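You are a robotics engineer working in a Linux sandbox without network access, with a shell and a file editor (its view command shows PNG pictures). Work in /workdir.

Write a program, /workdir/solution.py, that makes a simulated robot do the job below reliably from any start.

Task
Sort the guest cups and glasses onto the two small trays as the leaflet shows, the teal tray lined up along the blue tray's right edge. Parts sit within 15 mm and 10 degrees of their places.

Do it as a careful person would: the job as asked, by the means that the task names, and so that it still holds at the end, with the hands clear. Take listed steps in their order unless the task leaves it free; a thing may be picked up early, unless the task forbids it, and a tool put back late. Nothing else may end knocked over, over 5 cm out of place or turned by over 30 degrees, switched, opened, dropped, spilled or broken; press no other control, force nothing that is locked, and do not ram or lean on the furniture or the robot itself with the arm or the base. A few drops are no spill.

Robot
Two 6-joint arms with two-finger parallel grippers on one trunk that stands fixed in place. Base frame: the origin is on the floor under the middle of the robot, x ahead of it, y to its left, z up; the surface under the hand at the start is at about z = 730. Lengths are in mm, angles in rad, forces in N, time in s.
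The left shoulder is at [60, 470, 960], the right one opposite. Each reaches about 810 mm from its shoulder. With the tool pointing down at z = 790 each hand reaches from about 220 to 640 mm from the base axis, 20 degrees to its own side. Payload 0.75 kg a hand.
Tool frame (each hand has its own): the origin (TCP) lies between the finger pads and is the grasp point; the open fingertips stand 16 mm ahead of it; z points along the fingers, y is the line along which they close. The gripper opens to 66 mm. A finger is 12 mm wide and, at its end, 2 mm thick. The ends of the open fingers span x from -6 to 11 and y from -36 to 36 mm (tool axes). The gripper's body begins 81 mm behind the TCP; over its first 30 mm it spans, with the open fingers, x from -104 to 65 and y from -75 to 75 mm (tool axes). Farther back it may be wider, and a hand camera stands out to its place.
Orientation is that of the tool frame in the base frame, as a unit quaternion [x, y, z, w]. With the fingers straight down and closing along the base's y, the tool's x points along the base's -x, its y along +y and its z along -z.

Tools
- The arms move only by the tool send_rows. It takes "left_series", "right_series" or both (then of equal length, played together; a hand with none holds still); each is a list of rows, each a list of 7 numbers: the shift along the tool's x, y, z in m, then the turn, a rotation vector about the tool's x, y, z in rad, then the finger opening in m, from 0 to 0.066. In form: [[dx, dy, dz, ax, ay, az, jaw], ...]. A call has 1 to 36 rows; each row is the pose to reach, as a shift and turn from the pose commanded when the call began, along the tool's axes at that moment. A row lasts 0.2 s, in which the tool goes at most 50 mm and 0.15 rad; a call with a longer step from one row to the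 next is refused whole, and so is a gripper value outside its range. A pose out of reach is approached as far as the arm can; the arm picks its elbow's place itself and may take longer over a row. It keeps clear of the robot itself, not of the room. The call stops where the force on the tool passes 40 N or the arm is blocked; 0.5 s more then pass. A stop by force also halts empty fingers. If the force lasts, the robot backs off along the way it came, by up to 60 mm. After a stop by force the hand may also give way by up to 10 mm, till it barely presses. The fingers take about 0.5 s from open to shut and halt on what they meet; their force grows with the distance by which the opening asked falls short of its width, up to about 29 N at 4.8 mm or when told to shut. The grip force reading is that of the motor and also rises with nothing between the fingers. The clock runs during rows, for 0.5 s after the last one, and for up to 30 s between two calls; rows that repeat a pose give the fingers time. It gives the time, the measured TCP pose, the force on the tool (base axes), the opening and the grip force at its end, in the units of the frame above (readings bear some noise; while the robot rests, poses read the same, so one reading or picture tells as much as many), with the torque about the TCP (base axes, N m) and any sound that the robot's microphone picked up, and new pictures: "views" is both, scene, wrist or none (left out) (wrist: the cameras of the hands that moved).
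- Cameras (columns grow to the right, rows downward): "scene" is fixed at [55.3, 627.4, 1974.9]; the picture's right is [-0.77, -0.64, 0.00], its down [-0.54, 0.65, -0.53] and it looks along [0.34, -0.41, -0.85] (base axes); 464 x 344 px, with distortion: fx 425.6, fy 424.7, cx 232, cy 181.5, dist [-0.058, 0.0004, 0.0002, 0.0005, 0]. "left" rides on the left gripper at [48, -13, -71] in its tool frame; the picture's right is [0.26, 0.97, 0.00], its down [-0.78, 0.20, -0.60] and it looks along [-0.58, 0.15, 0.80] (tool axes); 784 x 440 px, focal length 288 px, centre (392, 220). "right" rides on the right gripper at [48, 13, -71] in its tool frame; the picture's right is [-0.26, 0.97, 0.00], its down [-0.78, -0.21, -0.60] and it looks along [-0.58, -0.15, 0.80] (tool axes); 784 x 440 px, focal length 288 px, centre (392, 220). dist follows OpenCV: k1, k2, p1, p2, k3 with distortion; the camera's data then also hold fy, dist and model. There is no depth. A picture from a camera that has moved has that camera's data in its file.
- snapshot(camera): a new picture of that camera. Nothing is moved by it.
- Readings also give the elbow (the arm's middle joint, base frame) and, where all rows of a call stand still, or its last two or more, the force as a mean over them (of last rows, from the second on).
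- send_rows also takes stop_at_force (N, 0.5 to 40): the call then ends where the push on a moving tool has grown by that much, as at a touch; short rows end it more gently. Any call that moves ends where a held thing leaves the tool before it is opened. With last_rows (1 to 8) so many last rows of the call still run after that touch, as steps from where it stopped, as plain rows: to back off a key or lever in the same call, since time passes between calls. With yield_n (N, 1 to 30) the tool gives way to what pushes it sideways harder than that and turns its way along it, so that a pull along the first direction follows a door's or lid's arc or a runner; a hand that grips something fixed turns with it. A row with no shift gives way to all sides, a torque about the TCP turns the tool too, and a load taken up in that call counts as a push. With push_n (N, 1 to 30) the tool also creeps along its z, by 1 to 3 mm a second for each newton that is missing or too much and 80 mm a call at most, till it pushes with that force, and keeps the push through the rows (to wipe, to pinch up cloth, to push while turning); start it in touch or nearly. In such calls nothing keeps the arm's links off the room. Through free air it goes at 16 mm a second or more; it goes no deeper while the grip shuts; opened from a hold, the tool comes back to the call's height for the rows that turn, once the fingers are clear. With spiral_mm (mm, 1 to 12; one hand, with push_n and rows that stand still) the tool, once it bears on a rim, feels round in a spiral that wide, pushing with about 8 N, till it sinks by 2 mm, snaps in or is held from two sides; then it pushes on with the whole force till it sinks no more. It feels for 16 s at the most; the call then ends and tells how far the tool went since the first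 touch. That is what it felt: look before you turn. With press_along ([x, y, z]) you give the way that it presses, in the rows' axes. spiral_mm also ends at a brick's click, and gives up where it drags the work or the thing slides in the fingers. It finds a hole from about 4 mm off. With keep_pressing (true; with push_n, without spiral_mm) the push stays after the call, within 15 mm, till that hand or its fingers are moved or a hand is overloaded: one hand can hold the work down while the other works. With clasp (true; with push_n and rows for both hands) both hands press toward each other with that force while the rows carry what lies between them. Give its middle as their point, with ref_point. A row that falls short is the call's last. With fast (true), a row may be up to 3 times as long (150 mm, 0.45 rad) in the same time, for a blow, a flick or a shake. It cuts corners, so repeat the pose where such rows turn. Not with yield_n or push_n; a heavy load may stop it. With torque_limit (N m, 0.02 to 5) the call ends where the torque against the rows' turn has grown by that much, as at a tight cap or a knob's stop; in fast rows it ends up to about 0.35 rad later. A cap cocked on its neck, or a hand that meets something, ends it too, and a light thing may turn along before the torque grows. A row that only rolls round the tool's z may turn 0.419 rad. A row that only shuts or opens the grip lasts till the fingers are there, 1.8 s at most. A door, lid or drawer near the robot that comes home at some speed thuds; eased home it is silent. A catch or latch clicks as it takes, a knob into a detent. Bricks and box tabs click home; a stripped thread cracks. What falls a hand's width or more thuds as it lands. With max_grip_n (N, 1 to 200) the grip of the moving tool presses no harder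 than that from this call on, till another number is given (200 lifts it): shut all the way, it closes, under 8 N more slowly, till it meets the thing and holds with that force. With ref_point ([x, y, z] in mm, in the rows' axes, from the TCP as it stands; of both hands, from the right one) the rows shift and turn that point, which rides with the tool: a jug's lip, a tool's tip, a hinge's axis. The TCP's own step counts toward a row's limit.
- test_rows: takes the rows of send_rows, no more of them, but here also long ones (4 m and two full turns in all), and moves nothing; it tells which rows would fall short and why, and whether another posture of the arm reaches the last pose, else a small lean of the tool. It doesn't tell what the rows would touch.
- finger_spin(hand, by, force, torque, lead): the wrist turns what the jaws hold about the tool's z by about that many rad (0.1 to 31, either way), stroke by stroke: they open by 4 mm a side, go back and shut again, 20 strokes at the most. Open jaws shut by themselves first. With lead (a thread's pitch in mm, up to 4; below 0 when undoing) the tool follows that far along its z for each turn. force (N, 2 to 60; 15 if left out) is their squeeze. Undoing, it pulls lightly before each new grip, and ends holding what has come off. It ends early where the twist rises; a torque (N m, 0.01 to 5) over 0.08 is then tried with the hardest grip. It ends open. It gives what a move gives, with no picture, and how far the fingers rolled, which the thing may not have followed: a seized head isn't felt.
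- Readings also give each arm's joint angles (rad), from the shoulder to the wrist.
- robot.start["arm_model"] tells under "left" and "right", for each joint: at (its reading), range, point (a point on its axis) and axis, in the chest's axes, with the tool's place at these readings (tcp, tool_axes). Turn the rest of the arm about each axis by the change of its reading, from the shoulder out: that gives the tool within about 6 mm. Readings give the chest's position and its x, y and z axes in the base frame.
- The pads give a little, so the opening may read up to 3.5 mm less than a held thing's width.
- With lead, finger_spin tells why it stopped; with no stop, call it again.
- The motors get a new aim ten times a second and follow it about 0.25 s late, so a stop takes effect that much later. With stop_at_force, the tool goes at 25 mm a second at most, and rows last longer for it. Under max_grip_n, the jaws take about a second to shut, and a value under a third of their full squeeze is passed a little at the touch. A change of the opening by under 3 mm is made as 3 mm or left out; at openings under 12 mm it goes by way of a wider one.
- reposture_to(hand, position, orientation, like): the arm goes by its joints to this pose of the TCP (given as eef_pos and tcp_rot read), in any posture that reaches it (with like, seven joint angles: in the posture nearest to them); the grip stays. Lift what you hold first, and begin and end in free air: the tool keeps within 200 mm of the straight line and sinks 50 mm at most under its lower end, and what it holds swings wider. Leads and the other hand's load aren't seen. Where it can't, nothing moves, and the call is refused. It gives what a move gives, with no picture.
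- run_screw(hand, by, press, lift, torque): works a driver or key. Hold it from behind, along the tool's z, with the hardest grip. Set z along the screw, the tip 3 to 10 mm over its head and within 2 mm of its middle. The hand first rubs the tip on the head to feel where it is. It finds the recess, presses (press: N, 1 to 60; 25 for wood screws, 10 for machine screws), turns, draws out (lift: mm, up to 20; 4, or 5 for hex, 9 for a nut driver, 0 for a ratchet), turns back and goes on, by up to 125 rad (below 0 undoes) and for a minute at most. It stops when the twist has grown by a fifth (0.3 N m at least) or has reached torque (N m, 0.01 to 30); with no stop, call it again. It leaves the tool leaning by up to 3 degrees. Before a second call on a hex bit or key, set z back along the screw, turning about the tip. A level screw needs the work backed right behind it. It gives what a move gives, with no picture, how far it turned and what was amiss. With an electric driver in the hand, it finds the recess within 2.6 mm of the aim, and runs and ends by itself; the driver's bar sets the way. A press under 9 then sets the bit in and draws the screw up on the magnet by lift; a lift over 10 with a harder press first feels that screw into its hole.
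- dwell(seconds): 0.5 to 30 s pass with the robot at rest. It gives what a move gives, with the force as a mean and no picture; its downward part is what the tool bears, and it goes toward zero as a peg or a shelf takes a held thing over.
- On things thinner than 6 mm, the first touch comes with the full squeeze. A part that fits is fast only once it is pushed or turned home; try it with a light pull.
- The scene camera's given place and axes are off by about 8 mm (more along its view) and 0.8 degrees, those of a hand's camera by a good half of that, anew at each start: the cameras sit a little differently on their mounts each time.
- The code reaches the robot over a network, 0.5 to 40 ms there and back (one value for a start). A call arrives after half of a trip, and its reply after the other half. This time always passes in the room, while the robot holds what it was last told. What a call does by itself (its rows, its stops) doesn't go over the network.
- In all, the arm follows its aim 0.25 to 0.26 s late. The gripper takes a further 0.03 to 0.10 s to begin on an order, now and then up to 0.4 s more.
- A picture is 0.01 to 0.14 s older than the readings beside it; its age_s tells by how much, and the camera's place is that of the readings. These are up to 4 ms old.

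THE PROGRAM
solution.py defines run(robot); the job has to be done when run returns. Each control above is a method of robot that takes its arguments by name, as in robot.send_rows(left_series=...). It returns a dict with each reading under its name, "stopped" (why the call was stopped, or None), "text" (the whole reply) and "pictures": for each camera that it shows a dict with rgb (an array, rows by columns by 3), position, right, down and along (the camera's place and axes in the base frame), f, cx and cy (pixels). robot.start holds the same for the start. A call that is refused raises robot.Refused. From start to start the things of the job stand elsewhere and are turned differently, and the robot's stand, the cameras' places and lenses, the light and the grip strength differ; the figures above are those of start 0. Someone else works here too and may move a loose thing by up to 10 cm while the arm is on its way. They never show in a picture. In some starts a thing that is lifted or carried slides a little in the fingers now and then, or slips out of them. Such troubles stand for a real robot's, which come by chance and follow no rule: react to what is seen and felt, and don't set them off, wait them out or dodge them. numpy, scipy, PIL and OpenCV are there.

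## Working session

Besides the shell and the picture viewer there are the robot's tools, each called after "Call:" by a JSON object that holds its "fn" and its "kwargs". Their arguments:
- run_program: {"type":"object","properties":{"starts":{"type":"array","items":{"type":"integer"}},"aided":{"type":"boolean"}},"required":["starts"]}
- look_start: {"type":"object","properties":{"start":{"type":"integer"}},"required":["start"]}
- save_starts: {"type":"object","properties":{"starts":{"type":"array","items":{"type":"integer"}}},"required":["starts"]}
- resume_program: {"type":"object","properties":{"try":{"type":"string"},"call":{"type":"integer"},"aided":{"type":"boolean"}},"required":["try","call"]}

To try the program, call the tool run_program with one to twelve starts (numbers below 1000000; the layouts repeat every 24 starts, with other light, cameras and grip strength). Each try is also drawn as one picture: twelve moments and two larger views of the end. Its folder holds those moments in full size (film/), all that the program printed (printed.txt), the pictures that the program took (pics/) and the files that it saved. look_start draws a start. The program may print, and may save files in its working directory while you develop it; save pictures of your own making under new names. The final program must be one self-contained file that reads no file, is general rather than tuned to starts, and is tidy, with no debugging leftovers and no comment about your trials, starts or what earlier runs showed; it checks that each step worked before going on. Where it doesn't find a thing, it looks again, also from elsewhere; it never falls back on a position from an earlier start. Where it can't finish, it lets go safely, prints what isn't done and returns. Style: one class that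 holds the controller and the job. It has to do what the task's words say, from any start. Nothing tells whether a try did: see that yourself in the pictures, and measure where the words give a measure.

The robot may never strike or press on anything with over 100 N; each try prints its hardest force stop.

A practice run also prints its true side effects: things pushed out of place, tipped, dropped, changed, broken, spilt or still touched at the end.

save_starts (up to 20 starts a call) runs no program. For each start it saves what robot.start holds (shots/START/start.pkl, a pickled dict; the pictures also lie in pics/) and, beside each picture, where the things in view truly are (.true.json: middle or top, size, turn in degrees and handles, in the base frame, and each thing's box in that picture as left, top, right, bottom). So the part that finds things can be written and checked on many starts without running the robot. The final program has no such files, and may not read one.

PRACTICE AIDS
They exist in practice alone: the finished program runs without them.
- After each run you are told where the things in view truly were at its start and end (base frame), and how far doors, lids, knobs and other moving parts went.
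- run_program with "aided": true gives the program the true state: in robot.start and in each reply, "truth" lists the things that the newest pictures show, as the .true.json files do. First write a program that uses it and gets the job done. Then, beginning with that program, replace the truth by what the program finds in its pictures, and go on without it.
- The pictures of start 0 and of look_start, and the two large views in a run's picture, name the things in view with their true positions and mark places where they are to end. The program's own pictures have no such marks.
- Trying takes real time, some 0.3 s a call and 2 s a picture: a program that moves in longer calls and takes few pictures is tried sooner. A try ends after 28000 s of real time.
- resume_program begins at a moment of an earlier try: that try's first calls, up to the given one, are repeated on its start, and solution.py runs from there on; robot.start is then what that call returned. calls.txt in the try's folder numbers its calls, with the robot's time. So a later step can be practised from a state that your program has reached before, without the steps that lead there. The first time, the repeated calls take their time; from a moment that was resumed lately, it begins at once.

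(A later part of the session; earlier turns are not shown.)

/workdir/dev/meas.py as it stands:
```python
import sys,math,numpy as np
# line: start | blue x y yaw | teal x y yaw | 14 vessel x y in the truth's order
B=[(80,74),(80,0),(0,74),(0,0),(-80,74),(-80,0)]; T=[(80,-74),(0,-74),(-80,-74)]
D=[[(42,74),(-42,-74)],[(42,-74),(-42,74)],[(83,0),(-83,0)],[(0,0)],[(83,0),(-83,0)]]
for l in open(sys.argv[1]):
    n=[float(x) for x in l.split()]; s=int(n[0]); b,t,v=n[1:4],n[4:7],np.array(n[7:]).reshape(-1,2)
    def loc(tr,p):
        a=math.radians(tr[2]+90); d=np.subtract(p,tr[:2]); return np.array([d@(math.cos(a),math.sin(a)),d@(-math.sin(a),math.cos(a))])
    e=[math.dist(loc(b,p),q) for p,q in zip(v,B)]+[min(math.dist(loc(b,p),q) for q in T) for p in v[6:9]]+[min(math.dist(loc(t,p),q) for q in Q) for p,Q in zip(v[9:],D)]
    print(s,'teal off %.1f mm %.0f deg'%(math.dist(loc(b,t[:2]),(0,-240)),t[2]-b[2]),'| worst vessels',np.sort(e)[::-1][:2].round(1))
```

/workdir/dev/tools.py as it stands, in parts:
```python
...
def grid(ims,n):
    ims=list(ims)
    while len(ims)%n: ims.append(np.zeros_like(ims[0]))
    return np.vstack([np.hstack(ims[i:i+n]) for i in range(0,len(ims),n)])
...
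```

```bash
cd /workdir/dev; export OMP_NUM_THREADS=1; cat > t025.txt <<'E'
212 503 138 -87 516 -102 -87 582 215 587 142 500 211 505 138 420 206 424 134 587 70 430 60 507 64 479 -178 474 -30 603 -99 517 -101 433 -105
213 505 145 -89 511 -97 -89 583 220 587 146 502 219 505 140 423 217 427 143 588 72 506 71 425 71 470 -171 470 -26 595 -96 508 -96 428 -99
214 488 134 -90 490 -106 -90 567 208 570 133 488 206 486 132 408 205 409 133 571 59 410 62 488 61 449 -180 449 -32 575 -104 490 -108 405 -105
215 497 141 -90 499 -103 -91 580 213 579 140 497 216 499 141 418 216 419 140 577 67 497 69 418 67 457 -176 460 -31 580 -106 497 -102 416 -96
216 502 128 -92 498 -116 -93 586 200 584 125 504 203 502 126 425 205 422 129 581 48 498 56 422 58 453 -189 463 -39 582 -120 496 -116 413 -111
217 557 134 -85 579 -108 -86 630 216 639 141 554 207 556 133 472 200 479 127 645 69 483 55 562 63 617 -28 532 -38 662 -102 580 -107 499 -115
218 519 134 -83 546 -104 -84 590 217 601 140 511 204 520 135 432 200 440 126 611 66 448 52 525 61 514 -181 498 -35 630 -92 547 -103 462 -113
219 543 116 -89 550 -130 -90 621 192 623 118 541 189 542 113 463 186 463 113 627 41 464 40 545 40 508 -204 509 -56 632 -129 552 -130 468 -130
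220 512 189 -94 496 -53 -95 598 258 594 183 519 264 510 188 441 269 433 193 586 110 503 119 427 124 448 -124 462 23 579 -60 495 -50 414 -45
221 563 139 -88 576 -105 -88 643 215 644 142 561 210 565 136 482 208 485 135 647 70 488 61 565 69 537 -178 535 -31 662 -104 576 -104 492 -107
222 515 125 -96 492 -119 -97 602 190 596 117 521 200 515 124 444 206 436 132 586 43 507 50 434 60 441 -188 461 -45 575 -127 491 -124 410 -107
223 556 135 -95 537 -109 -97 643 202 636 126 563 209 556 131 486 216 478 141 632 55 552 61 473 67 488 -177 507 -31 621 -117 536 -108 454 -101
E
python3 meas.py t025.txt; timeout 280 python3 endv.py 025 -3; cp ../v/a.png ../v/b.png; echo; timeout 280 python3 endv.py 025 -1; md5sum ../solution.py ../runs/025_start223/solution.py
```

```text
212 teal off 0.5 mm 0 deg | worst vessels [4.3 4.1]
213 teal off 2.7 mm 0 deg | worst vessels [5.  3.2]
214 teal off 2.0 mm 0 deg | worst vessels [3.2 3. ]
215 teal off 4.5 mm -1 deg | worst vessels [5.6 3.6]
216 teal off 6.0 mm -1 deg | worst vessels [3.6 3.2]
217 teal off 3.1 mm -1 deg | worst vessels [3.5 3.5]
218 teal off 2.3 mm -1 deg | worst vessels [5.6 4.6]
219 teal off 6.7 mm -1 deg | worst vessels [3.6 3.2]
220 teal off 2.7 mm -1 deg | worst vessels [5.4 3.7]
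221 teal off 6.2 mm 0 deg | worst vessels [4.  3.9]
222 teal off 5.7 mm -1 deg | worst vessels [6.3 5.1]
223 teal off 5.3 mm -2 deg | worst vessels [4.  3.4]
212 fit 0.11 unlisted off: 1 mm (0.18) 1 mm (0.21)
213 fit 0.19 unlisted off: 3 mm (0.27) 1 mm (0.39)
214 fit 0.11 unlisted off: 2 mm (0.15) 2 mm (0.30)
215 fit 0.09 unlisted off: 3 mm (0.12) 3 mm (0.22)
216 fit 0.16 unlisted off: 2 mm (0.31) 2 mm (0.37)
217 fit 0.23 unlisted off: 4 mm (0.30) 1 mm (0.16)
218 fit 0.20 unlisted off: 2 mm (0.35) 1 mm (0.21)
219 fit 0.18 unlisted off: 5 mm (0.22) 1 mm (0.19)
220 fit 0.08 unlisted off: 1 mm (0.10) 2 mm (0.41)
221 fit 0.18 unlisted off: 5 mm (0.19) 1 mm (0.17)
222 fit 0.06 unlisted off: 3 mm (0.10) 4 mm (0.15)
223 fit 0.12 unlisted off: 1 mm (0.23) 1 mm (0.20)

212 fit 0.15 unlisted off: 23 mm (0.06) 1 mm (0.12)
213 fit 0.32 unlisted off: 24 mm (0.06) 1 mm (0.24)
214 fit 0.22 unlisted off: 11 mm (0.06) 2 mm (0.14)
215 fit 0.15 unlisted off: 16 mm (0.05) 3 mm (0.11)
216 fit 0.35 unlisted off: 2 mm (0.16) 2 mm (0.25)
217 fit 0.25 unlisted off: 4 mm (0.15) 3 mm (0.29)
218 fit 0.26 unlisted off: 2 mm (0.07) 1 mm (0.21)
219 fit 0.17 unlisted off: 4 mm (0.09) 1 mm (0.13)
220 fit 0.25 unlisted off: 20 mm (0.04) 3 mm (0.20)
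221 fit 0.18 unlisted off: 4 mm (0.12) 1 mm (0.15)
222 fit 0.15 unlisted off: 2 mm (0.07) 3 mm (0.10)
223 fit 0.18 unlisted off: 2 mm (0.07) 1 mm (0.14)
64d3402c04ba853a665451af14f364c7  ../solution.py
64d3402c04ba853a665451af14f364c7  ../runs/025_start223/solution.py
```

View /workdir/v/a.png

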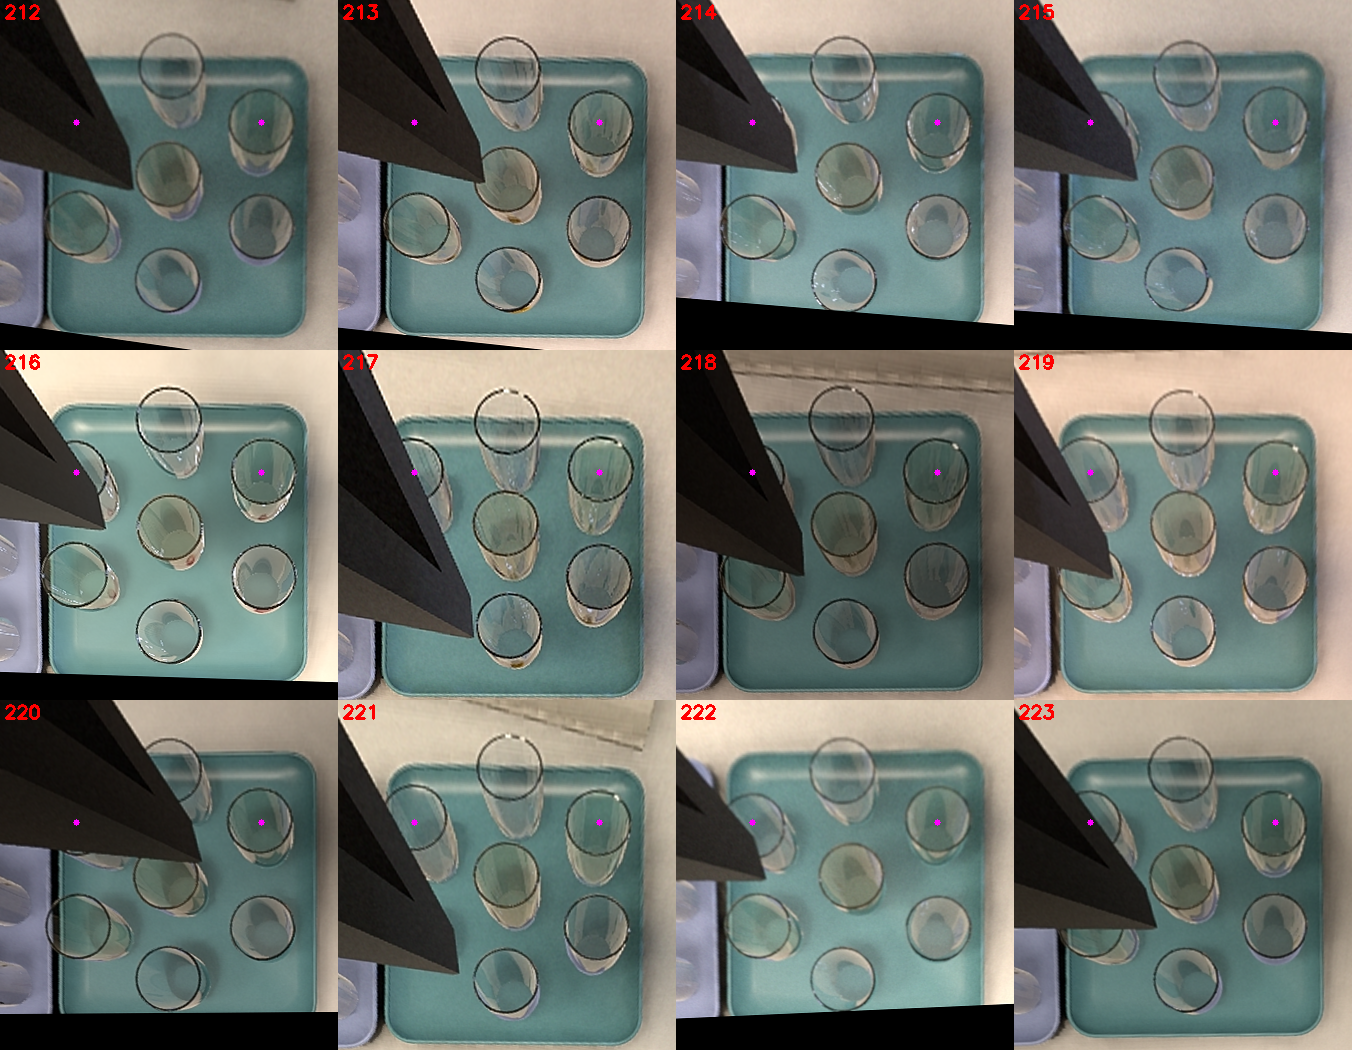

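View /workdir/runs/025_start216/film.png

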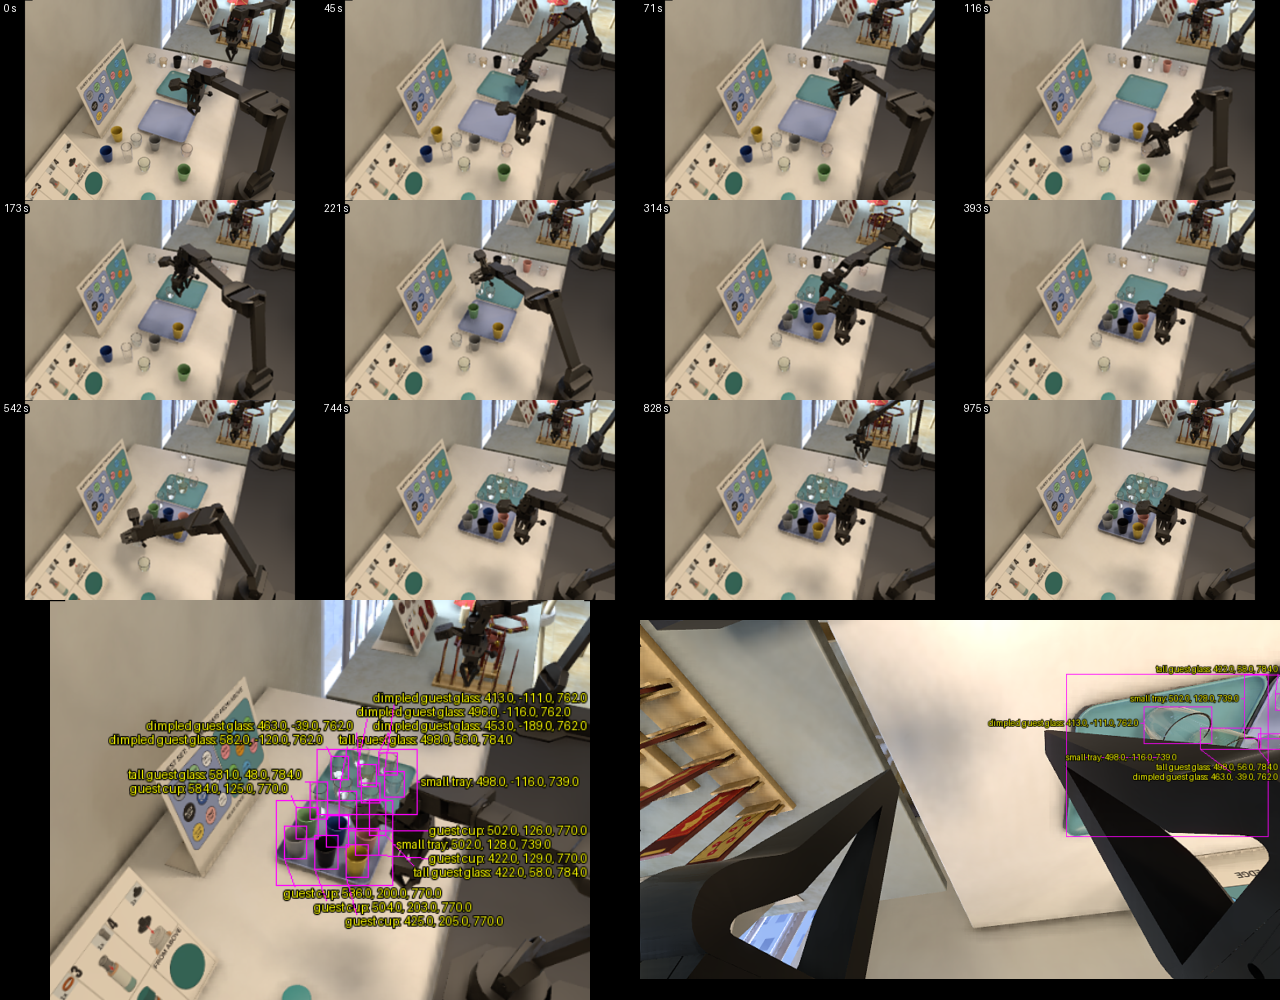

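View /workdir/runs/024_start203/film.png

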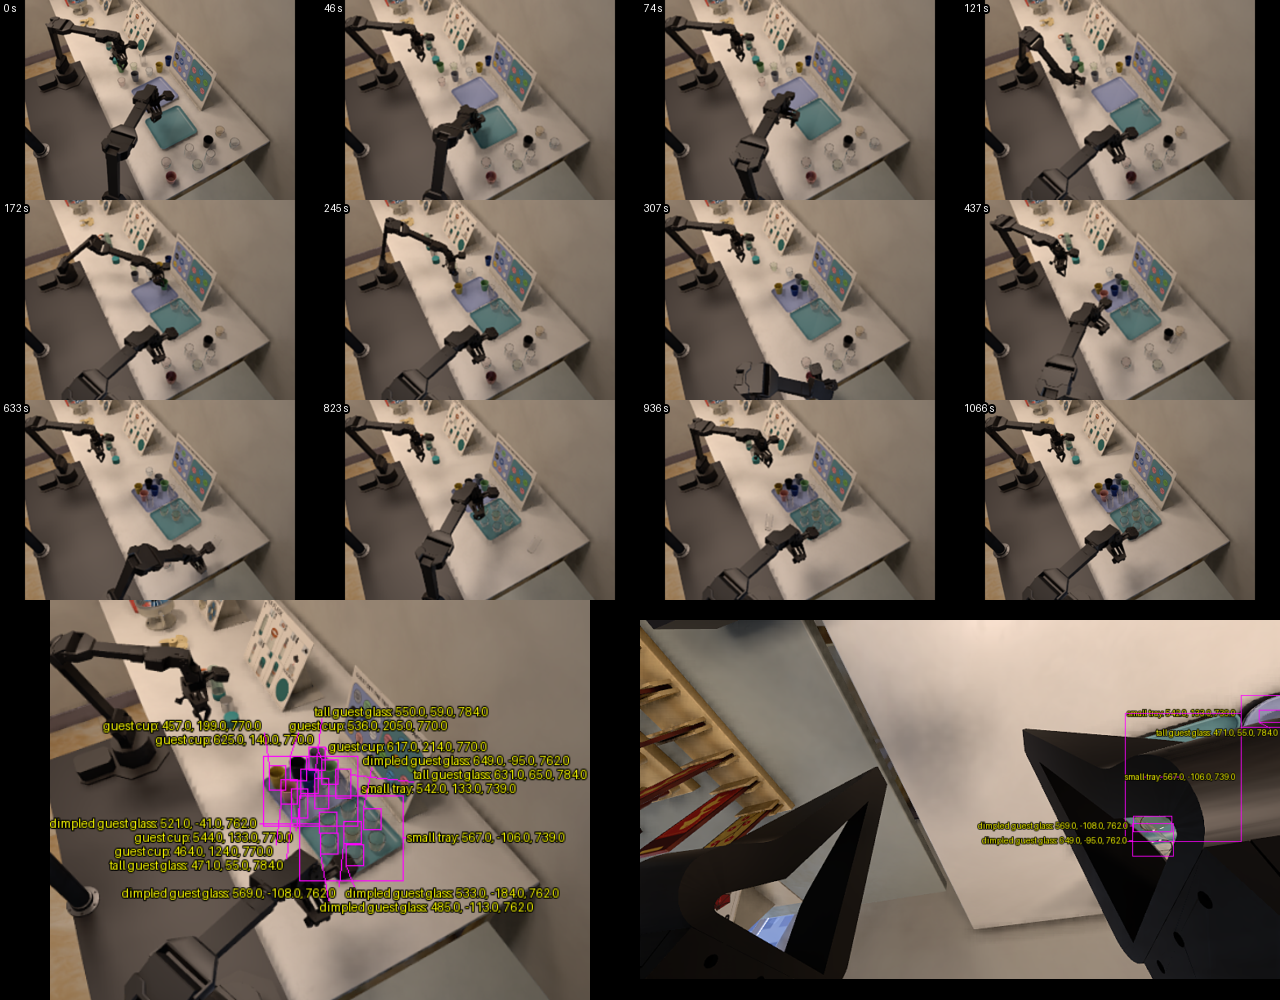

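```bash
cd /workdir/dev; python3 -c "
from tools import *; import glob
ims=[]
for r in ('024_start203','025_start216'):
    for k in (-3,-1):
        im=cv2.imread(sorted(glob.glob(f'/workdir/runs/{r}/pics/*_left.png'))[k]); cv2.putText(im,r,(5,430),0,.7,(0,0,255),2); ims.append(im)
cv2.imwrite('../v/a.png',grid(ims,2))"; cat ../runs/02[45]_*/printed.txt | sed 's/the [a-z]* \(dimpled glass\|cup\|tray\|tall glass\) is not/X is not/' | cut -c1-90 | sort | uniq -c; tail -5 ../solution.py
```

```text
     23 Done: all stands as the leaflet shows.
     10 Looking again: X is not where it was
      3 Looking again: the arm stopped short: stopped in row 9 (right hand): the held thing left t
      1 Not done: no blue dimpled glass stands at (83, 0) on the teal tray.
        self._report()


def run(robot):
    GuestSetSorter(robot).sort()
```

View /workdir/v/a.png

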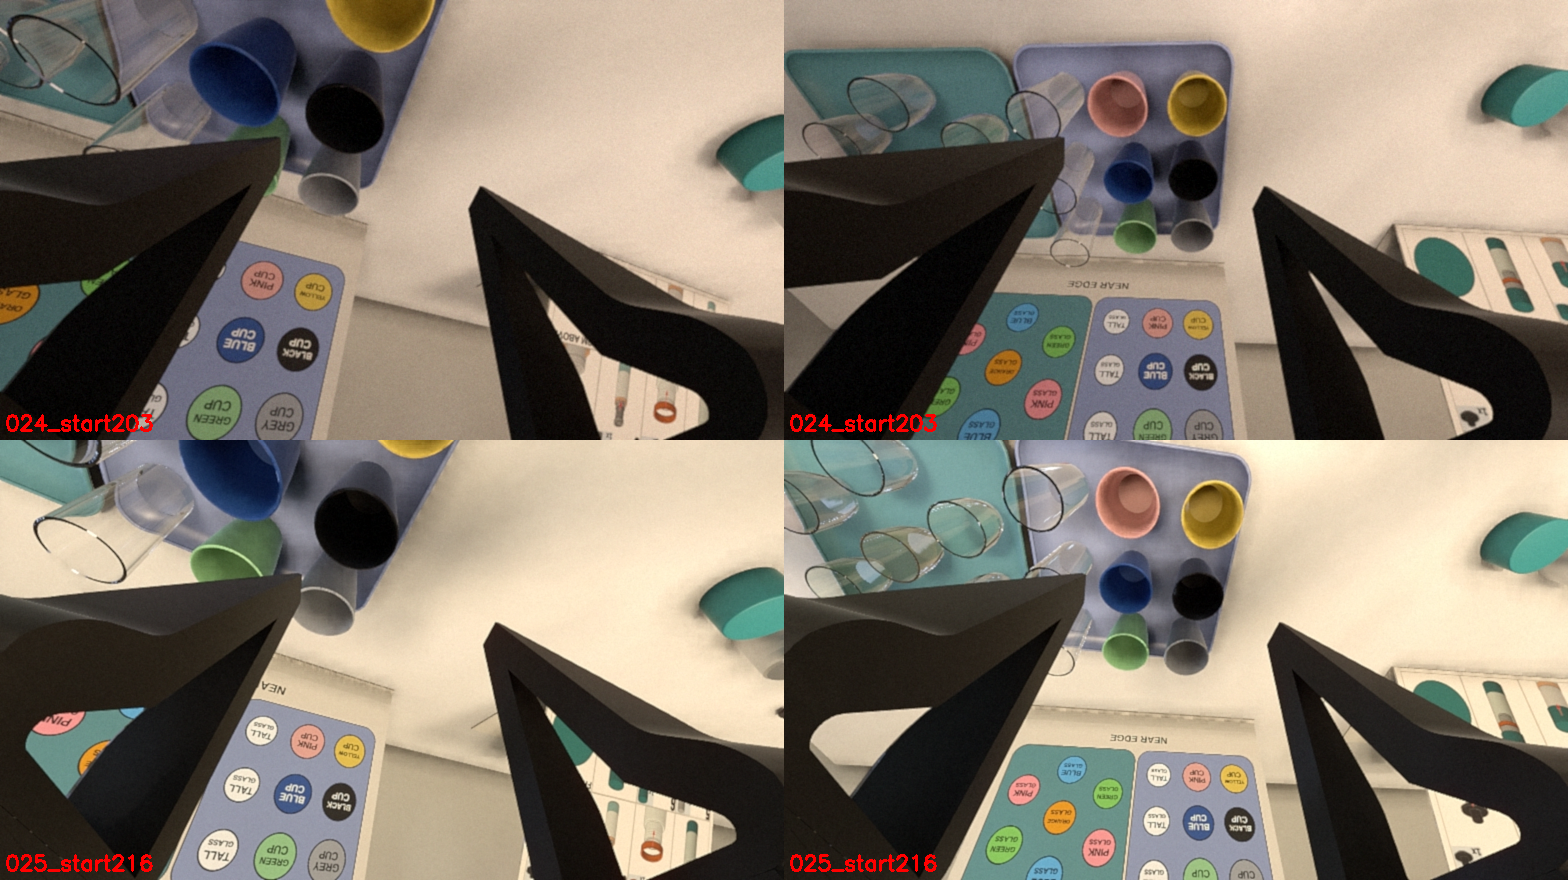

